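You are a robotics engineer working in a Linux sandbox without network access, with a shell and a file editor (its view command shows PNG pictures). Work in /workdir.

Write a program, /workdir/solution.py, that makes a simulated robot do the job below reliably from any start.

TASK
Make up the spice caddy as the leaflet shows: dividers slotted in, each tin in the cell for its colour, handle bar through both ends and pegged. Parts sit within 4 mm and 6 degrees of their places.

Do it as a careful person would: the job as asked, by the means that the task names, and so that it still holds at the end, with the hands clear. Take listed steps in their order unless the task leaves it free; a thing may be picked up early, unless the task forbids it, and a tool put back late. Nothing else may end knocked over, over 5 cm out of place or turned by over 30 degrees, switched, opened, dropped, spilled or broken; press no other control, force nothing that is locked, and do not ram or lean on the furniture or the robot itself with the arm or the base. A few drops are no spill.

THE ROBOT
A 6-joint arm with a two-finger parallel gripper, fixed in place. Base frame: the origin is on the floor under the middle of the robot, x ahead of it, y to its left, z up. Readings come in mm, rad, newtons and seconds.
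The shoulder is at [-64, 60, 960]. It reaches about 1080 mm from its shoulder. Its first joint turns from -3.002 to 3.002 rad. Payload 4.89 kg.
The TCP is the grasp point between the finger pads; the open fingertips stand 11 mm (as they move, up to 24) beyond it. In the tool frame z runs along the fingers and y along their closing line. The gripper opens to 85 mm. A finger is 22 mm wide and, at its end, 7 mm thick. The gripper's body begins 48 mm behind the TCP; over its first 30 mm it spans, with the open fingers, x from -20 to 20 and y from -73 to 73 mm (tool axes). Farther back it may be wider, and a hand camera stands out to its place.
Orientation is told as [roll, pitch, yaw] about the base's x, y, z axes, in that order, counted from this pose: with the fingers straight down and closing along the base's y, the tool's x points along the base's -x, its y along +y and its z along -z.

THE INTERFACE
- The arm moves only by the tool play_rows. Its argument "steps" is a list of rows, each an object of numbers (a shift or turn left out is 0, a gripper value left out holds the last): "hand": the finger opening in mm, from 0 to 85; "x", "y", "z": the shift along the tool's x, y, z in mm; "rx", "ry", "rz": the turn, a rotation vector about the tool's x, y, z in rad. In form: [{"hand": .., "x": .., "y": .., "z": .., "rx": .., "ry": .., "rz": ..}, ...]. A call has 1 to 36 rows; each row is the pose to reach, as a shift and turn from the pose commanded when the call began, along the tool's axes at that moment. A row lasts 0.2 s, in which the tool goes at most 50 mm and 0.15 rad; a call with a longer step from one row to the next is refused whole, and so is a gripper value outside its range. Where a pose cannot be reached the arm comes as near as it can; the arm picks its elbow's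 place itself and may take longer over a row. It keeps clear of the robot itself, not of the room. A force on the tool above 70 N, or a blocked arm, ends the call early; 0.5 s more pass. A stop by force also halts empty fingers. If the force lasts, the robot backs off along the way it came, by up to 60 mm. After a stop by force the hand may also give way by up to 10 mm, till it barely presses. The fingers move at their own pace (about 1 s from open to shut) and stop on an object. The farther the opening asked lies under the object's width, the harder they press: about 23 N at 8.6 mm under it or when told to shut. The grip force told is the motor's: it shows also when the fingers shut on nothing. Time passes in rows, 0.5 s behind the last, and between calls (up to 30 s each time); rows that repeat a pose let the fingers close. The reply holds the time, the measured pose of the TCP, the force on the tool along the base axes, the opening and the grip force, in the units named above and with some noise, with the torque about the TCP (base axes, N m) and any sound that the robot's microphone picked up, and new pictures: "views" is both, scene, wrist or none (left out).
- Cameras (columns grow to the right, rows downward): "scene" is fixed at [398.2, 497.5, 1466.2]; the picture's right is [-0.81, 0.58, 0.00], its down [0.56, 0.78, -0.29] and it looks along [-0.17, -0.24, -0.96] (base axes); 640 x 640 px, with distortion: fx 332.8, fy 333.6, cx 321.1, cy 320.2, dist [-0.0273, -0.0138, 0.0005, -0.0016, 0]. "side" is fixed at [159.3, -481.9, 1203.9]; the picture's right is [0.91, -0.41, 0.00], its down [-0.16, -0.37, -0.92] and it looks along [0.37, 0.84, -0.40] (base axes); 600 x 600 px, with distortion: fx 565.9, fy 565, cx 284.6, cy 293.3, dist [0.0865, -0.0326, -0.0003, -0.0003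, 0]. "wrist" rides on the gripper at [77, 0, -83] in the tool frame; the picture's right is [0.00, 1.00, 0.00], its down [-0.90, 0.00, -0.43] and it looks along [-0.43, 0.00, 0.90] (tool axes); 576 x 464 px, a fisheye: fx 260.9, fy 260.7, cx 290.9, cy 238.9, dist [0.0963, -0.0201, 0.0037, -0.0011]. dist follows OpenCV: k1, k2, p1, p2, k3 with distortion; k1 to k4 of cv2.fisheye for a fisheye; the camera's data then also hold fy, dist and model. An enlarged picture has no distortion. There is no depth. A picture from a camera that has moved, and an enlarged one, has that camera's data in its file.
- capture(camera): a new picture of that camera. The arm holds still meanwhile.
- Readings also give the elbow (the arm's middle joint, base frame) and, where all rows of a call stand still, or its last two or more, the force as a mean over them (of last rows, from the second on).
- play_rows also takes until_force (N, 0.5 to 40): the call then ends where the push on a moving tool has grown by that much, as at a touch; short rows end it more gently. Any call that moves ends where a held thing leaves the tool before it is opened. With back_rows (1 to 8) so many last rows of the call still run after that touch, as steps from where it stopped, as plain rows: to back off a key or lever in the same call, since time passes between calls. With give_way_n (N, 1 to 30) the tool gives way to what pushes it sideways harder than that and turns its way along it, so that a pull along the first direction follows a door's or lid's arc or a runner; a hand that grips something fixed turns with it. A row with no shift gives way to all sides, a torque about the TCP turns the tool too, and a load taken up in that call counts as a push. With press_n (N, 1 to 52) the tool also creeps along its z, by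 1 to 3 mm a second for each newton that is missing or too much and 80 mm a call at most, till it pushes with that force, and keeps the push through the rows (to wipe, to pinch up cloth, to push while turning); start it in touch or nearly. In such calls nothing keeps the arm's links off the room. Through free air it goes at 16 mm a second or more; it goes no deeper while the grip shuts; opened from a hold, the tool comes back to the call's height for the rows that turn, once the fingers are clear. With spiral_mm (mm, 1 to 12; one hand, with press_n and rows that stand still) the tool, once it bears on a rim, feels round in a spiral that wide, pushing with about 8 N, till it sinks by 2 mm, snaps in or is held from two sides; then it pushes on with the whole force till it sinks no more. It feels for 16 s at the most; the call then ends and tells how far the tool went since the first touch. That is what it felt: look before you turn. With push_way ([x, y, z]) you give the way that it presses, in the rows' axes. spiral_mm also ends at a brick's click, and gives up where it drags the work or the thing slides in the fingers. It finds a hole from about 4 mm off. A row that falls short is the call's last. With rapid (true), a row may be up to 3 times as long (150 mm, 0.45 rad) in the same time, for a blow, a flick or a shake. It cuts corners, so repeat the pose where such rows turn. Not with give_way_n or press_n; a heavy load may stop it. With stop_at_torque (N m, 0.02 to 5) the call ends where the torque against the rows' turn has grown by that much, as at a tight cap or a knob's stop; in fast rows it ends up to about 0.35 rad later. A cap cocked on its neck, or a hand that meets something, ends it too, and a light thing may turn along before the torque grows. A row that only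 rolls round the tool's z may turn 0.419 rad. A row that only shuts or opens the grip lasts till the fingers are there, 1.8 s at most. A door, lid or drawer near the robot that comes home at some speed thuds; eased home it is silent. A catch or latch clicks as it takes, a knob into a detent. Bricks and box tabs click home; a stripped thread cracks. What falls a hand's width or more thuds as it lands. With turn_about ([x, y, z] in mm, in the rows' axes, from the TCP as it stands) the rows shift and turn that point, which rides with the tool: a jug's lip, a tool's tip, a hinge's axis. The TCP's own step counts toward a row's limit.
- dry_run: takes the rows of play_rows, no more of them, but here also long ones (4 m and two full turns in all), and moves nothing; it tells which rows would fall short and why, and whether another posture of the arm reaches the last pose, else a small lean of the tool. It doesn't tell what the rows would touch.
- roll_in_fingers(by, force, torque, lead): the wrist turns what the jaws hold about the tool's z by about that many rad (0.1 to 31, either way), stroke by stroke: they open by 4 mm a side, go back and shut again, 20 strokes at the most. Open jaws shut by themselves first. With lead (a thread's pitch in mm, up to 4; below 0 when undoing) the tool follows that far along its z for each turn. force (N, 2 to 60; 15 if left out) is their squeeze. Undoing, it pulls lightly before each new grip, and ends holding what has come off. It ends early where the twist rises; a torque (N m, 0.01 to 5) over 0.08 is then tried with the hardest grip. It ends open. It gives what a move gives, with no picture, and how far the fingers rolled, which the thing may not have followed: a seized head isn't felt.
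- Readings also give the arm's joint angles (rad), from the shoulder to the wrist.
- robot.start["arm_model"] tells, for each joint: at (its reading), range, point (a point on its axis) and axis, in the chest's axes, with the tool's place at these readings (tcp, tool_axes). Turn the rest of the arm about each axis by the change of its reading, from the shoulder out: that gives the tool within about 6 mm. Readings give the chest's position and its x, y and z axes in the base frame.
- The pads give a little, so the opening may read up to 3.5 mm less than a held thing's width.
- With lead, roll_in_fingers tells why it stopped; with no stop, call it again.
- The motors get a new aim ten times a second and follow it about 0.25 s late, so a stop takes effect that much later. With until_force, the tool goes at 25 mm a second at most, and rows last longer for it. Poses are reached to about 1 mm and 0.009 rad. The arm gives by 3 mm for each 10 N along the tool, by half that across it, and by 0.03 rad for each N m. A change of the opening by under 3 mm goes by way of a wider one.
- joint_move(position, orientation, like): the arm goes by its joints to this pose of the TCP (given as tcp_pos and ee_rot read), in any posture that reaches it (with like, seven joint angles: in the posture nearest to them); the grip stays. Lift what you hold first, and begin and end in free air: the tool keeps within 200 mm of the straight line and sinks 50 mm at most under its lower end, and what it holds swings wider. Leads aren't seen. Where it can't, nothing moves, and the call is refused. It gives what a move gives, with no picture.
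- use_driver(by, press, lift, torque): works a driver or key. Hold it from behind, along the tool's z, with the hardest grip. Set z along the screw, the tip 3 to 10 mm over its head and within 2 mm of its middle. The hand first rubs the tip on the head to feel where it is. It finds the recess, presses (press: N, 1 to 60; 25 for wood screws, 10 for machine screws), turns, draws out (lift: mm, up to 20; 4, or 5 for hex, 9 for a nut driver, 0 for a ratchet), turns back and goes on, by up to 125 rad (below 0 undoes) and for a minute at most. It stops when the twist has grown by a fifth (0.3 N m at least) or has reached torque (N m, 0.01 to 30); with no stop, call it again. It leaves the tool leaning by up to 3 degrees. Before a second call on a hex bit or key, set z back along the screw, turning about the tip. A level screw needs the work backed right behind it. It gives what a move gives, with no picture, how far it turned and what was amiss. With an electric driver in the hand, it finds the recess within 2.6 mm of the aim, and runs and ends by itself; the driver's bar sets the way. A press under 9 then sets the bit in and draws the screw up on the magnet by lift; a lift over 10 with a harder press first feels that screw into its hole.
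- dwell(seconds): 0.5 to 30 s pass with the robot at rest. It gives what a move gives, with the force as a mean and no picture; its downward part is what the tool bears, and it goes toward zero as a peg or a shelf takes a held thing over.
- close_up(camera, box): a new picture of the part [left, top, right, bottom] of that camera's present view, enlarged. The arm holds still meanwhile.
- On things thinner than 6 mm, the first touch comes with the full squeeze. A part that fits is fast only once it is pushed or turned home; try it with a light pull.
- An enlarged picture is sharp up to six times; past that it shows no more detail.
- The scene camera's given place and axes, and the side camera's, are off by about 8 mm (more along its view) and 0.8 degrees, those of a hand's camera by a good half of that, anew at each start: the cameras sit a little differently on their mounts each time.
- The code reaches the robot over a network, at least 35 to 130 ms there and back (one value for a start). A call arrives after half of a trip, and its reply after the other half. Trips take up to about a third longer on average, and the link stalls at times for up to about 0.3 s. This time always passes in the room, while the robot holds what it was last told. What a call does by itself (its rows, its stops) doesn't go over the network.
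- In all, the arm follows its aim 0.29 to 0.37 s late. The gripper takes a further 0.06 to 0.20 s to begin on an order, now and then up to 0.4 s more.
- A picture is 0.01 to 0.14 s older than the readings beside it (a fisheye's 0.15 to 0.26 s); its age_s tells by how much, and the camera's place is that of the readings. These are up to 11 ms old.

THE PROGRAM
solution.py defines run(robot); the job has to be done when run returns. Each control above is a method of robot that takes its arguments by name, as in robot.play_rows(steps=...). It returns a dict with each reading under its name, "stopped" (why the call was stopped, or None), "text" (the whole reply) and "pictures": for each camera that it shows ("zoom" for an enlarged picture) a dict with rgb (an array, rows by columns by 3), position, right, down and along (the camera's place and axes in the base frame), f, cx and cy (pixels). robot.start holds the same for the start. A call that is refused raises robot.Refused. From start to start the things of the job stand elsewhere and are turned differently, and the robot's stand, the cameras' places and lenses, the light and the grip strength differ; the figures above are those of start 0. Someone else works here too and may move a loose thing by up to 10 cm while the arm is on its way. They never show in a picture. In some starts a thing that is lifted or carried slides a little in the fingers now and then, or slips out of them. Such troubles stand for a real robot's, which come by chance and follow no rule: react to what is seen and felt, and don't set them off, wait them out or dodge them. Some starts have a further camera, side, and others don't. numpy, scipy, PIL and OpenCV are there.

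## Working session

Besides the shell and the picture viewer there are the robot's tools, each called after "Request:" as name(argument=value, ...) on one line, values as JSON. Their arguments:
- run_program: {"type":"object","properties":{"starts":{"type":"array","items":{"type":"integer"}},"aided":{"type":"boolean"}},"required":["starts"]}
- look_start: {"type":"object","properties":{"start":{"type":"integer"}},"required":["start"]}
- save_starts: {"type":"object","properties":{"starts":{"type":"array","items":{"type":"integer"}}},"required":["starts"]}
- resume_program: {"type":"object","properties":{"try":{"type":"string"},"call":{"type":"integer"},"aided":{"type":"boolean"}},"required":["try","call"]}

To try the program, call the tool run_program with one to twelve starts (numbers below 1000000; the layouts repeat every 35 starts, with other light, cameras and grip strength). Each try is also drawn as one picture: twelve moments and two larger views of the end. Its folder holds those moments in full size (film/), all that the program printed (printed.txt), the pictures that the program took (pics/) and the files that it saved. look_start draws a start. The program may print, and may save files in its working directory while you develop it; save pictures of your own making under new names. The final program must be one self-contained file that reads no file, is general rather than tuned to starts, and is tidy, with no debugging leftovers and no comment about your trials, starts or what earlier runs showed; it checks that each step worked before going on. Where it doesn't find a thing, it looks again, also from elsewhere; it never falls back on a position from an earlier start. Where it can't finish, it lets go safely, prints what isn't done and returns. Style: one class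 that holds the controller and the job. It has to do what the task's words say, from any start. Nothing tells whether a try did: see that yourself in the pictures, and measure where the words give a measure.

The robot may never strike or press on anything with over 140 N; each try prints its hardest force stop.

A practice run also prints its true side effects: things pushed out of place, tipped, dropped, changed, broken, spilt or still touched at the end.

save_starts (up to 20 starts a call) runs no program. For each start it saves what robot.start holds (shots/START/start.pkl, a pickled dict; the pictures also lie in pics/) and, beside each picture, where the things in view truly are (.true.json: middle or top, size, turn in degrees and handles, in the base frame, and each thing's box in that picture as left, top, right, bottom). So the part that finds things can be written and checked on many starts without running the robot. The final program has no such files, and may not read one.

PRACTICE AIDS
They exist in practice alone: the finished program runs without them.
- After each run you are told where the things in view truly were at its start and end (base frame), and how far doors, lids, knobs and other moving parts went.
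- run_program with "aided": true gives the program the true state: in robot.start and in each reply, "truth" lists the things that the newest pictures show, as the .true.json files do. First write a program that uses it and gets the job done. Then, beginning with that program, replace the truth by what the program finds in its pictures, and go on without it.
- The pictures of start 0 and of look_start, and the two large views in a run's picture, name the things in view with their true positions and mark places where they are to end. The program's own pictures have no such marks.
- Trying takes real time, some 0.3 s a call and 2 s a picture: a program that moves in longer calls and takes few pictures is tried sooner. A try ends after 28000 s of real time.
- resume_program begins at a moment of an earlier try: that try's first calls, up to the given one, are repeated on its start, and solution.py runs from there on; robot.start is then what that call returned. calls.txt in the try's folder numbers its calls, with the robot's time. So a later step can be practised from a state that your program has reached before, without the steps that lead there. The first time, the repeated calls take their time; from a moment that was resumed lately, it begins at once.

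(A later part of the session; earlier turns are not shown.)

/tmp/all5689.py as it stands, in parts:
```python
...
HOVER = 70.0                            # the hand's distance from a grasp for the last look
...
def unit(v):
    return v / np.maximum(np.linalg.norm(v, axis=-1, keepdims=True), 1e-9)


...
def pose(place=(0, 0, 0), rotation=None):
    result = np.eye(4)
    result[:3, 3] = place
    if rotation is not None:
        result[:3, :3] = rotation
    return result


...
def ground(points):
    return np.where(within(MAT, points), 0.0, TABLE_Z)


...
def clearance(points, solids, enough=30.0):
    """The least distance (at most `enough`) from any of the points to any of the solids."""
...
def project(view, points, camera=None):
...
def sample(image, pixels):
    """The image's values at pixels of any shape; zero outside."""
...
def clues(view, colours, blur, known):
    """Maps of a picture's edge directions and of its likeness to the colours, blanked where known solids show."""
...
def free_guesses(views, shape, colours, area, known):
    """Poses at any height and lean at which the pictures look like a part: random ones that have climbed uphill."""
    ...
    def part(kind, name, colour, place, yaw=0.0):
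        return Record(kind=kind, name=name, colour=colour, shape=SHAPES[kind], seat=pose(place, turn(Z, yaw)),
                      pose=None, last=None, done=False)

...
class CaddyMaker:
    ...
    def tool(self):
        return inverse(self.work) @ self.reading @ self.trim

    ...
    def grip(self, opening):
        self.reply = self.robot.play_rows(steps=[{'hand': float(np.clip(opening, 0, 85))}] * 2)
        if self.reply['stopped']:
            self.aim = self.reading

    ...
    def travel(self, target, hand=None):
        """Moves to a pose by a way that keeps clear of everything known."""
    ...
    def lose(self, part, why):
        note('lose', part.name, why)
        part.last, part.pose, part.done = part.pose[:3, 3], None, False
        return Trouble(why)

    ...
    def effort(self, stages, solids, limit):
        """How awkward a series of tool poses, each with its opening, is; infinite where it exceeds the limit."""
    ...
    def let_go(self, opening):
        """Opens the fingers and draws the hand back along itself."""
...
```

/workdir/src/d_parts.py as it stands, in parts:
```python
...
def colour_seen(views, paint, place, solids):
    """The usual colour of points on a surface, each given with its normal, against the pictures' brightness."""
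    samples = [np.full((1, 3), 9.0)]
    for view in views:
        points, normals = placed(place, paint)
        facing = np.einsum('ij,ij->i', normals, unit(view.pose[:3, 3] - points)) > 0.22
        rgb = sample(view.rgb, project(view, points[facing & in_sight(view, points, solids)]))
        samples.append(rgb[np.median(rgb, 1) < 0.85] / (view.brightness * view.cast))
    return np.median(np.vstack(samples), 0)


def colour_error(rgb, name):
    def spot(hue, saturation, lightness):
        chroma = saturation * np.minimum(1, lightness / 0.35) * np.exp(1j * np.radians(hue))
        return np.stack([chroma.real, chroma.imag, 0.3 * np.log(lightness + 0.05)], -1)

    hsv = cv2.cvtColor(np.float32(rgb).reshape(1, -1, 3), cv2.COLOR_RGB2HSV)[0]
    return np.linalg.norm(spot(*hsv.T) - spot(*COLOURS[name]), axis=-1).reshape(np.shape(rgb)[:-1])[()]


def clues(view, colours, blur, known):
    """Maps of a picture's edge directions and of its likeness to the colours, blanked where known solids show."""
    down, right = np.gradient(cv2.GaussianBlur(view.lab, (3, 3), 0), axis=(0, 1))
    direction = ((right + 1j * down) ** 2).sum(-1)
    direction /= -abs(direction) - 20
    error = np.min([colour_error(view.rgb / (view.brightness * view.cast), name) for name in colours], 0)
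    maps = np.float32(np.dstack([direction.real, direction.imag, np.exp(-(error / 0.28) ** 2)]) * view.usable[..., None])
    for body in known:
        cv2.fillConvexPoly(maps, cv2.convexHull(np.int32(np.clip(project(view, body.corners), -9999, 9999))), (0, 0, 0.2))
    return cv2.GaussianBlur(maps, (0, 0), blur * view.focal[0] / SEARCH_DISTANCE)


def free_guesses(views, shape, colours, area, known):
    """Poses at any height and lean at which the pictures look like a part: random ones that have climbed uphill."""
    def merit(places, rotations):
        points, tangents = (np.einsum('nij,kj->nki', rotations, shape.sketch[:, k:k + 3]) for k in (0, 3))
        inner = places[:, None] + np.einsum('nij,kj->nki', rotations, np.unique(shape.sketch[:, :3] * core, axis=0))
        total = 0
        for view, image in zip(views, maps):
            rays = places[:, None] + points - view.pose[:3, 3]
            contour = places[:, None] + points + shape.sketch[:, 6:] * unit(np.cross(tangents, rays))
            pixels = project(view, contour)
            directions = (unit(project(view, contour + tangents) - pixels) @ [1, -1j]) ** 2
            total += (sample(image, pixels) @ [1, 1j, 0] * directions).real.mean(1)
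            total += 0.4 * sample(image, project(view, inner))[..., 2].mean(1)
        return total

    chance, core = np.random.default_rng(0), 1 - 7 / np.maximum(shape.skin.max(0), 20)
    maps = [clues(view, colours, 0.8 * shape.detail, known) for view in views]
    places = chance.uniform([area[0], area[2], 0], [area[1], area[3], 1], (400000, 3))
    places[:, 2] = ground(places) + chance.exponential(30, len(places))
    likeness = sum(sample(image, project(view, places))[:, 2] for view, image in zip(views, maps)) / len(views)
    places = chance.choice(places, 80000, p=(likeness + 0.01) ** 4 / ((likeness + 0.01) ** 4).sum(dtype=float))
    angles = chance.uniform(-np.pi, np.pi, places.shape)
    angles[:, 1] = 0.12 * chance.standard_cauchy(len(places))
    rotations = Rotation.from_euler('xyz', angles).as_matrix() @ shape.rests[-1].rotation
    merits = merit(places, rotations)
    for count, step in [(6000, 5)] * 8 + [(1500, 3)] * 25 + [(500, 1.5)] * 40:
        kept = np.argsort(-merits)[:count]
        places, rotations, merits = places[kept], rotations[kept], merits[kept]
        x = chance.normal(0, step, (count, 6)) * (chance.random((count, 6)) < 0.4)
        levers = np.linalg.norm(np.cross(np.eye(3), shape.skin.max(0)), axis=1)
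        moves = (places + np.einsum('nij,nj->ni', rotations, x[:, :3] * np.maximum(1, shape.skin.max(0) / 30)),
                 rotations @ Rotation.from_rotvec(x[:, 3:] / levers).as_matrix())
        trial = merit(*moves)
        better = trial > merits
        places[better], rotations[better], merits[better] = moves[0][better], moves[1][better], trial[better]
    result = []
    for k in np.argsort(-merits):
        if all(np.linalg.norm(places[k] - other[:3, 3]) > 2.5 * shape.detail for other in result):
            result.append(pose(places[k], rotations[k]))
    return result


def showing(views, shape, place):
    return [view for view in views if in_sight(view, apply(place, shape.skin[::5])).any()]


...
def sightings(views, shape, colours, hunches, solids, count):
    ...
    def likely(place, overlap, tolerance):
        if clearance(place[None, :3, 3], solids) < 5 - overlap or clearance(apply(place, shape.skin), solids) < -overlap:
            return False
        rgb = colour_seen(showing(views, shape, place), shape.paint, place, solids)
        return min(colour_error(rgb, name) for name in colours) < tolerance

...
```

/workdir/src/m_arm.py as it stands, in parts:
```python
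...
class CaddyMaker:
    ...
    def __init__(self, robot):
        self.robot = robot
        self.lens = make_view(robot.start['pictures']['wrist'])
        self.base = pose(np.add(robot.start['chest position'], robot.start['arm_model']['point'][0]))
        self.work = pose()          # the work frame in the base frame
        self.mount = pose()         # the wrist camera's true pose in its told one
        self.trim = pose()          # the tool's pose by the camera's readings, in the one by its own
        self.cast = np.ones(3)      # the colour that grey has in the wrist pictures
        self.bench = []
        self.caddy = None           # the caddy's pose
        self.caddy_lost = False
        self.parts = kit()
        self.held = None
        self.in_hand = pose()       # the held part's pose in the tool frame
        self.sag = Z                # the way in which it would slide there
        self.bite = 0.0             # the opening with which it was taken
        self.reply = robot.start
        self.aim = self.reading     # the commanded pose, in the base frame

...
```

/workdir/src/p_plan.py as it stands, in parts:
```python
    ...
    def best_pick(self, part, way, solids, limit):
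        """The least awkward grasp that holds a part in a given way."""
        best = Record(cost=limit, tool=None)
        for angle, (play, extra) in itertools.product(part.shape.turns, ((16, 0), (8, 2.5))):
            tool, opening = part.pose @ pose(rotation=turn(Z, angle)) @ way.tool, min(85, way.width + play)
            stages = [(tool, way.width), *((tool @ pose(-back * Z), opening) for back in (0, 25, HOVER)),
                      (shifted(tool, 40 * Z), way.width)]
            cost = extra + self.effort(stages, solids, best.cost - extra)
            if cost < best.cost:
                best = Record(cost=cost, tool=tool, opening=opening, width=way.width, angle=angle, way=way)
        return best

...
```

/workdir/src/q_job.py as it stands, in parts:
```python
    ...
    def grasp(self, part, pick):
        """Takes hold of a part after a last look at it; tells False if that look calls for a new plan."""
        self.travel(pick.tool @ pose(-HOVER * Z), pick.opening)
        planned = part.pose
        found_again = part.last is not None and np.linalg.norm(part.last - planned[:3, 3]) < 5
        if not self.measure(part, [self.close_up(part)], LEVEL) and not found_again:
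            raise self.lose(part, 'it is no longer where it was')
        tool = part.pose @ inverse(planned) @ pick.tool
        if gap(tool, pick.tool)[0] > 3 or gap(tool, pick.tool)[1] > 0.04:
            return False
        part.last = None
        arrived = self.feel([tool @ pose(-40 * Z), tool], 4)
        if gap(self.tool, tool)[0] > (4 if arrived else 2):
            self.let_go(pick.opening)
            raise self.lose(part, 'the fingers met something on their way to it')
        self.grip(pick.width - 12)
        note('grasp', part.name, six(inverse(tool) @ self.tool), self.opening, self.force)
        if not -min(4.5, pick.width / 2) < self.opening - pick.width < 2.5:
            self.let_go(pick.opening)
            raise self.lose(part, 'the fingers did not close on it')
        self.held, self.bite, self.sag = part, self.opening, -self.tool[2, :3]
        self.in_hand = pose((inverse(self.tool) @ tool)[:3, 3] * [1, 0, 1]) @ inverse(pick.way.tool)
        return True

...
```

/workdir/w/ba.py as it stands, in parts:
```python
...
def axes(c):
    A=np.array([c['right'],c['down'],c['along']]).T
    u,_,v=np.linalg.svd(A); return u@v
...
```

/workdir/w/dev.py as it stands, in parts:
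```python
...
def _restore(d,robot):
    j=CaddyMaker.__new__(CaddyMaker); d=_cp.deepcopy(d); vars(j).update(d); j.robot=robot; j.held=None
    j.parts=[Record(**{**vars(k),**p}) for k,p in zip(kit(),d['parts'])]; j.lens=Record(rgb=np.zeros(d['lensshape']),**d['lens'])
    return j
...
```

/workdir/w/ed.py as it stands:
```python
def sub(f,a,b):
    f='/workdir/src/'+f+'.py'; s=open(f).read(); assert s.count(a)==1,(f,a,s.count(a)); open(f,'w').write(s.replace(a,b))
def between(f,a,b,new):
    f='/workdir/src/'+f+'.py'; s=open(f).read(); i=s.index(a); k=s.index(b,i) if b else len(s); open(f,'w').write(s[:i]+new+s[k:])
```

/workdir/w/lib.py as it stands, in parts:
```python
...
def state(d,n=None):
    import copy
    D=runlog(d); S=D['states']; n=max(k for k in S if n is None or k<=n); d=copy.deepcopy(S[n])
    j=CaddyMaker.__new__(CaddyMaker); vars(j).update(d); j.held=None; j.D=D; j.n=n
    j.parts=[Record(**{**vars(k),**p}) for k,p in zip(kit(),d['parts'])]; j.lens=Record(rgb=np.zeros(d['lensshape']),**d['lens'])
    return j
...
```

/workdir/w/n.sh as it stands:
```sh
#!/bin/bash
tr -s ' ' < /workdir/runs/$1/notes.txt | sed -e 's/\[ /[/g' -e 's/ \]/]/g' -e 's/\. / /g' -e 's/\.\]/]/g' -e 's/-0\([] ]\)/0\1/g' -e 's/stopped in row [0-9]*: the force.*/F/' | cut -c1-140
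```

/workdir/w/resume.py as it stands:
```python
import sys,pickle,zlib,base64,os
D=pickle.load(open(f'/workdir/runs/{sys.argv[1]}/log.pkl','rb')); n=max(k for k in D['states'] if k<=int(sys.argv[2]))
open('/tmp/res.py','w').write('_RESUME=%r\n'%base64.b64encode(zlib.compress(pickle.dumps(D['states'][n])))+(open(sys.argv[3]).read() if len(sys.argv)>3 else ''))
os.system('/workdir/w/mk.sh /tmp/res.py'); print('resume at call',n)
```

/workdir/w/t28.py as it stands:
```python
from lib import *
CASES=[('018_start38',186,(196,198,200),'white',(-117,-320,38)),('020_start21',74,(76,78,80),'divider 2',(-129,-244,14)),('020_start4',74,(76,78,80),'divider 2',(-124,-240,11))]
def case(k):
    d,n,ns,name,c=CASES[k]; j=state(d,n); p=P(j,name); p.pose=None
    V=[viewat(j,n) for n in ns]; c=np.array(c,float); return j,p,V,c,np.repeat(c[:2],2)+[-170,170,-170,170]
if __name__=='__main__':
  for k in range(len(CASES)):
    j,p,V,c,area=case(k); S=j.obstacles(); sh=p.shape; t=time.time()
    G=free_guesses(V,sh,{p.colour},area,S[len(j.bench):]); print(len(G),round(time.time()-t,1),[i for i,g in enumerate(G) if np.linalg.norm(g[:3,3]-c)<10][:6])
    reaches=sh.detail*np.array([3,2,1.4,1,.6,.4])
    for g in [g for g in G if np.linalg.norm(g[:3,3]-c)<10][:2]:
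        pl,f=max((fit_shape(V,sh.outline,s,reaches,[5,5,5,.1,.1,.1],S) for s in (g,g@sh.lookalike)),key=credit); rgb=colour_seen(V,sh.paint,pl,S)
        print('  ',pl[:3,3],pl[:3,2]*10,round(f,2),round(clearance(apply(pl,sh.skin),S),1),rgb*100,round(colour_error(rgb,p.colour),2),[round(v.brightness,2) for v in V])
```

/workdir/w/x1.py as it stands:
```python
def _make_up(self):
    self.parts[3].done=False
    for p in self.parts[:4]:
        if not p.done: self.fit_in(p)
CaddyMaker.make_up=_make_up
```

View /workdir/w/o.png

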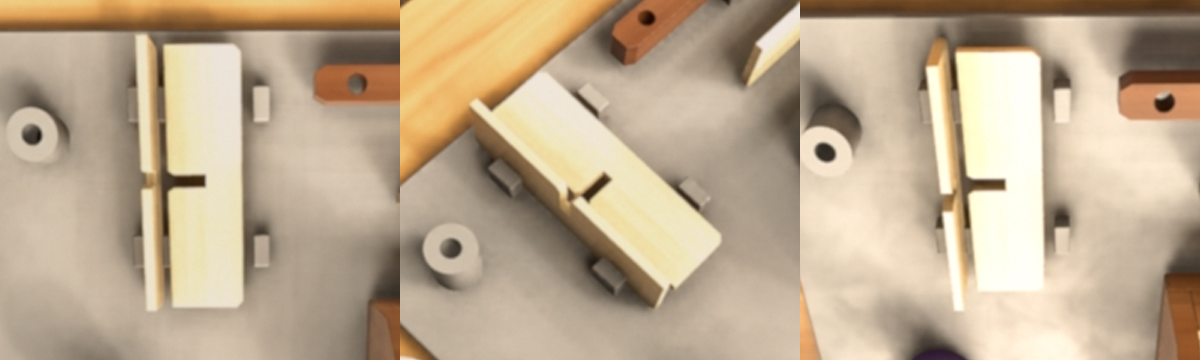

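```bash
cd /workdir/w; cat > e7.py <<'EOF'
from ed import *
sub('d_parts','''against the pictures' brightness."""
    samples = [np.full((1, 3), 9.0)]''','''against the pictures' brightness.

    A surface that is overexposed all over counts as off-white.
    """
    samples = [np.array([[0.9, 0.85, 0.75]])]''')
sub('d_parts','''    maps = np.float32(np.dstack([direction.real, direction.imag, np.exp(-(error / 0.28) ** 2)]) * view.usable[..., None])
''','''    likeness = np.maximum(np.exp(-(error / 0.28) ** 2), 0.8 * (view.rgb.min(-1) > 0.85))
    maps = np.float32(np.dstack([direction.real, direction.imag, likeness]) * view.usable[..., None])
''')
between('d_parts','def free_guesses','def showing','''def free_guesses(views, shape, colours, area, known):
    """Poses at any height and lean at which the pictures look like a part.

    The part's sketch is hung at random on short lines that all pictures show as edges, and then climbs uphill.
    """
    def edge_merit(points, tangents, radii):
        total = 0
        for view, image in zip(views, maps):
            contour = points + radii * unit(np.cross(tangents, points - view.pose[:3, 3]))
            pixels = project(view, contour)
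            directions = (unit(project(view, contour + tangents) - pixels) @ [1, -1j]) ** 2
            total += (sample(image, pixels) @ [1, 1j, 0] * directions).real
        return total

    def colour_merit(points):
        return 0.4 * sum(sample(image, project(view, points))[..., 2] for view, image in zip(views, maps))

    def merit(places, rotations):
        points, tangents, inner = (np.swapaxes(rotations @ rows.T, 1, 2) for rows in (sketch[:, :3], sketch[:, 3:6], core))
        return (edge_merit(places[:, None] + points, tangents, sketch[:, 6:]).mean(1)
                + colour_merit(places[:, None] + inner).mean(1))

    def frames(axes):
        sides = unit(np.cross(axes, chance.normal(size=axes.shape)))
        return np.stack([axes, sides, np.cross(axes, sides)], -1)

    chance, sketch, extent = np.random.default_rng(0), shape.sketch, abs(shape.skin).max(0)
    core, levers = np.unique(sketch[:, :3] * (1 - 7 / np.maximum(extent, 20)), axis=0), np.sqrt(extent @ extent - extent ** 2)
    maps = [clues(view, colours, 0.8 * shape.detail, known) for view in views]
    points = chance.uniform([area[0], area[2], 0], [area[1], area[3], 1], (1200000, 3))
    points[:, 2] = ground(points) + chance.exponential(35, len(points))
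    tangents = unit(chance.normal(size=points.shape) * chance.choice([(1, 1, 0.05), (1, 1, 0.7)], len(points)))
    kept = np.argsort(-edge_merit(points, tangents, 0) - 0.5 * colour_merit(points))[:15000].repeat(8)
    strokes = chance.choice(sketch, len(kept))
    own = frames(strokes[:, 3:6] * chance.choice([-1, 1], (len(kept), 1)))
    rotations = frames(tangents[kept]) @ np.swapaxes(own, 1, 2)
    places = points[kept] - np.einsum('nij,nj->ni', rotations, strokes[:, :3] + strokes[:, 6:] * own[..., 1])
    merits = merit(places, rotations)
    for count, step in [(8000, 5)] * 10 + [(2000, 3)] * 30 + [(500, 1.5)] * 50:
        kept = np.argsort(-merits)
        kept = kept[np.sort(np.unique(places[kept] // shape.detail @ [1, 1e3, 1e6], return_index=True)[1])][:count]
        places, rotations, merits = places[kept], rotations[kept], merits[kept]
        x = chance.normal(0, step, (len(kept), 6)) * (chance.random((len(kept), 6)) < 0.4)
        moves = (places + np.einsum('nij,nj->ni', rotations, x[:, :3] * np.maximum(1, extent / 30)),
                 rotations @ Rotation.from_rotvec(x[:, 3:] / levers).as_matrix())
        trial = merit(*moves)
        better = trial > merits
        places[better], rotations[better], merits[better] = moves[0][better], moves[1][better], trial[better]
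    result = []
    for k in np.argsort(-merits):
        if all(np.linalg.norm(places[k] - other[:3, 3]) > 2.5 * shape.detail for other in result):
            result.append(pose(places[k], rotations[k]))
    return result


''')
sub('d_parts','clearance(place[None, :3, 3], solids) < 5 - overlap','clearance(place[None, :3, 3], solids) < 7 - overlap')
sub('q_job','''        if not -min(4.5, pick.width / 2) < self.opening - pick.width < 2.5:
            self.let_go(pick.opening)
            raise self.lose(part, 'the fingers did not close on it')
''','''        if not -min(4.5, pick.width / 2) < self.opening - pick.width < 2.5:
            if 'divider' in part.kind:      # one that lay aslant rears up between the pads, and is left on its edge
                self.grip(0)
            raise miss('the fingers did not close on it as planned')
''')
sub('q_job','''            self.let_go(pick.opening)
            raise self.lose(part, 'the fingers met something on their way to it')
''','''            raise miss('the fingers met something on their way to it')
''')
sub('q_job','''        self.travel(pick.tool @ pose(-HOVER * Z), pick.opening)
''','''        def miss(why):
            self.misses.append(tool)
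            self.let_go(pick.opening)
            return self.lose(part, why)

        self.travel(pick.tool @ pose(-HOVER * Z), pick.opening)
''')
sub('m_arm','''        self.held = None
        self.in_hand''','''        self.misses = []            # the tool poses of grasps that failed
        self.held = None
        self.in_hand''')
sub('p_plan','''            cost = extra + self.effort(stages''','''            extra += 5 * sum(np.linalg.norm((miss - tool)[:3, 3]) < 20 and abs(miss[:3, 1] @ tool[:3, 1]) > 0.99
                             for miss in self.misses)
            cost = extra + self.effort(stages''')
EOF
python3 e7.py; python3 t28.py | sed 's/np.float32//g'; sed -i "s/j.robot=robot; j.held=None/j.robot=robot; j.held=None; vars(j).setdefault('misses',[])/" dev.py; sed -i "s/j.held=None; j.D=D/j.held=None; vars(j).setdefault('misses',[]); j.D=D/" lib.py;  python3 resume.py 020_start4 124 x1.py
```

```text
106 4.8 [0, 2, 3]
   [-117.4 -323.3   39.5] [-8.7 -0.1  4.9] 0.65 3.0 [58.2 57.5 56.7] 0.17 [(1.0), (1.0), (1.0)]
   [-117.3 -323.4   39.2] [-8.8 -0.2  4.8] 0.66 3.0 [57.7 55.7 54.6] 0.15 [(1.0), (1.0), (1.0)]
218 4.6 [92]
   [-128.9 -241.8   15.1] [  0.  -10.    0.1] 0.78 0.6 [61.7 64.1 62.9] 0.34 [(0.91), (0.88), (1.0)]
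175 4.5 [0, 1, 134]
   [-123.7 -238.7    9.5] [ 0.  -9.2 -3.8] 0.73 -1.3 [108.1  98.   78.4] 0.11 [(0.76), (0.65), (0.77)]
   [-123.7 -238.7    9.5] [ 0.  -9.2 -3.8] 0.73 -1.3 [108.1  98.   78.4] 0.11 [(0.76), (0.65), (0.77)]
1759 solution.py
resume at call 124
```

Request:
resume_program(try="020_start4", call=124)

```text
start 4: the program ran to its end; ended at 336 s after 29 calls; force stops 0; side effects: none; picture: runs/023_start4/film.png
truly, at the start (base frame, mm): short divider middle [580.0, 552.0, 768.0], turned 0.0 degrees; short divider middle [580.0, 598.0, 768.0], turned 0.0 degrees; short divider middle [580.0, 108.0, 768.0], turned 0.0 degrees; short divider middle [580.0, 62.0, 768.0], turned 0.0 degrees; long divider middle [590.0, 330.0, 768.0], turned -90.0 degrees; black spice tin middle [451.0, 476.0, 761.0], turned 87.0 degrees; green spice tin middle [727.0, 75.0, 790.0], turned 127.0 degrees; pink spice tin middle [718.0, 556.0, 790.0], turned 128.0 degrees; white spice tin middle [713.0, -83.0, 780.0], turned -20.0 degrees; blue spice tin middle [801.0, -105.0, 761.0], turned -176.0 degrees; red spice tin middle [821.0, 198.0, 790.0], turned -68.0 degrees; yellow spice tin middle [865.0, 691.0, 780.0], turned 75.0 degrees; purple spice tin middle [641.0, -102.0, 762.0], turned 5.0 degrees; orange spice tin middle [462.0, 645.0, 780.0], turned -32.0 degrees; teal spice tin middle [763.0, 766.0, 761.0], turned -1.0 degrees; handle bar middle [484.0, 160.0, 748.0], turned 87.0 degrees
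truly, at the end (base frame, mm): short divider middle [709.0, 300.0, 786.0], turned 0.0 degrees; short divider middle [710.0, 359.0, 786.0], turned 0.0 degrees; short divider middle [710.0, 417.0, 786.0], turned 0.0 degrees; short divider middle [709.0, 243.0, 786.0], turned 0.0 degrees; long divider middle [590.0, 330.0, 768.0], turned -90.0 degrees; black spice tin middle [451.0, 476.0, 761.0], turned 87.0 degrees; green spice tin middle [727.0, 75.0, 790.0], turned 127.0 degrees; pink spice tin middle [718.0, 556.0, 790.0], turned 128.0 degrees; white spice tin middle [713.0, -83.0, 780.0], turned -20.0 degrees; blue spice tin middle [801.0, -105.0, 761.0], turned -176.0 degrees; red spice tin middle [821.0, 198.0, 790.0], turned -68.0 degrees; yellow spice tin middle [865.0, 691.0, 780.0], turned 75.0 degrees; purple spice tin middle [641.0, -102.0, 762.0], turned 5.0 degrees; orange spice tin middle [462.0, 645.0, 780.0], turned -32.0 degrees; teal spice tin middle [763.0, 766.0, 761.0], turned -1.0 degrees; handle bar middle [484.0, 160.0, 748.0], turned 87.0 degrees
short divider 4: the fingers did not close on it as planned
Not in place: long divider, black tin, green tin, pink tin, white tin, blue tin, red tin, yellow tin, purple tin, orange tin, teal tin, handle bar, right peg, left peg
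calls 29 real 49 cpu 12
[]
```

```bash
cd /workdir/w; ./n.sh $(ls ../runs | tail -1) | grep -v -E 'caddy|measure [^s]|TROUBLE|search' | cut -c1-100 | head -50
```

```text
[0] plan short divider 4 14.5 hold [0.6 13.5 -7.6 -2045 -255.6 435.9] 49.85968850966158 to 2 [-166.5
[2] measure short divider 4 [0.1 0.1 -0.6] [1.3 -0.7 0.3] 0.88 1
[4] grasp short divider 4 [-0.1 0.2 -1.7 1.6 4.9 -2.1] 21.9 [-2 -1.1 5.6]
[7] lose short divider 4 the fingers did not close on it as planned
[13] found short divider 4 [-122.7 -239.5 18.5] [0 0 1] 0.87 0.03 1
[13] plan short divider 4 5.7 hold [-33.6 0 21.1 0 -560 0] 21 to 0 [0.3 86.8 36.4]
[15] measure short divider 4 [0.1 -0.1 -0.3] [-0.7 1 0.9] 0.82 1
[17] grasp short divider 4 [0.1 0.6 -0.2 2.3 -3.4 2.7] 4.8 [-0.2 -0.5 0.1]
[20] in hand short divider 4 0.72 slid [5.3 8.5] 0.48 4.8
[20] loose [0.2 0.3 -0.4 0 1.4 0.8] 0.72 
[22] guide [0.6 -0.7 0.1 -1.4 1.8 -2.7] [0.2 -0.4 -0.7] True
[23] in hand short divider 4 0.72 slid [5.3 8.5] 0.48 4.8
[23] loose [0 0 -0.1 0 0.2 0] 0.72 
[25] guide [0.5 -0.2 0.1 0.6 -4 1] [-0.5 -0.6 4.8] True
[28] measure short divider 4 [-0.2 -0.3 0.1] [0.1 -12.2 2] 0.87 1
[28] seated? short divider 4 [-0.2 -0.3 0.1] [-0.7 0]
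```

```bash
cd /workdir; ls; wc -l src/*.py; cat w/mk.sh; cat w/n.sh
```

```text
pics
runs
shots
solution.py
src
src_v1
start0
w
  304 src/a_geom.py
   65 src/b_view.py
  202 src/c_edge.py
  361 src/d_parts.py
  240 src/m_arm.py
  151 src/n_track.py
  149 src/p_plan.py
  237 src/q_job.py
 1709 total
#!/bin/bash
cd /workdir
if [ "$1" = final ]; then cat src/[a-z]_*.py | grep -v -E '(^|[ :])note\(' > solution.py; else cat src/[a-z]_*.py w/dev.py $1 > solution.py; fi
python3 -c "import solution" && wc -l solution.py
#!/bin/bash
tr -s ' ' < /workdir/runs/$1/notes.txt | sed -e 's/\[ /[/g' -e 's/ \]/]/g' -e 's/\. / /g' -e 's/\.\]/]/g' -e 's/-0\([] ]\)/0\1/g' -e 's/stopped in row [0-9]*: the force.*/F/' | cut -c1-140
```

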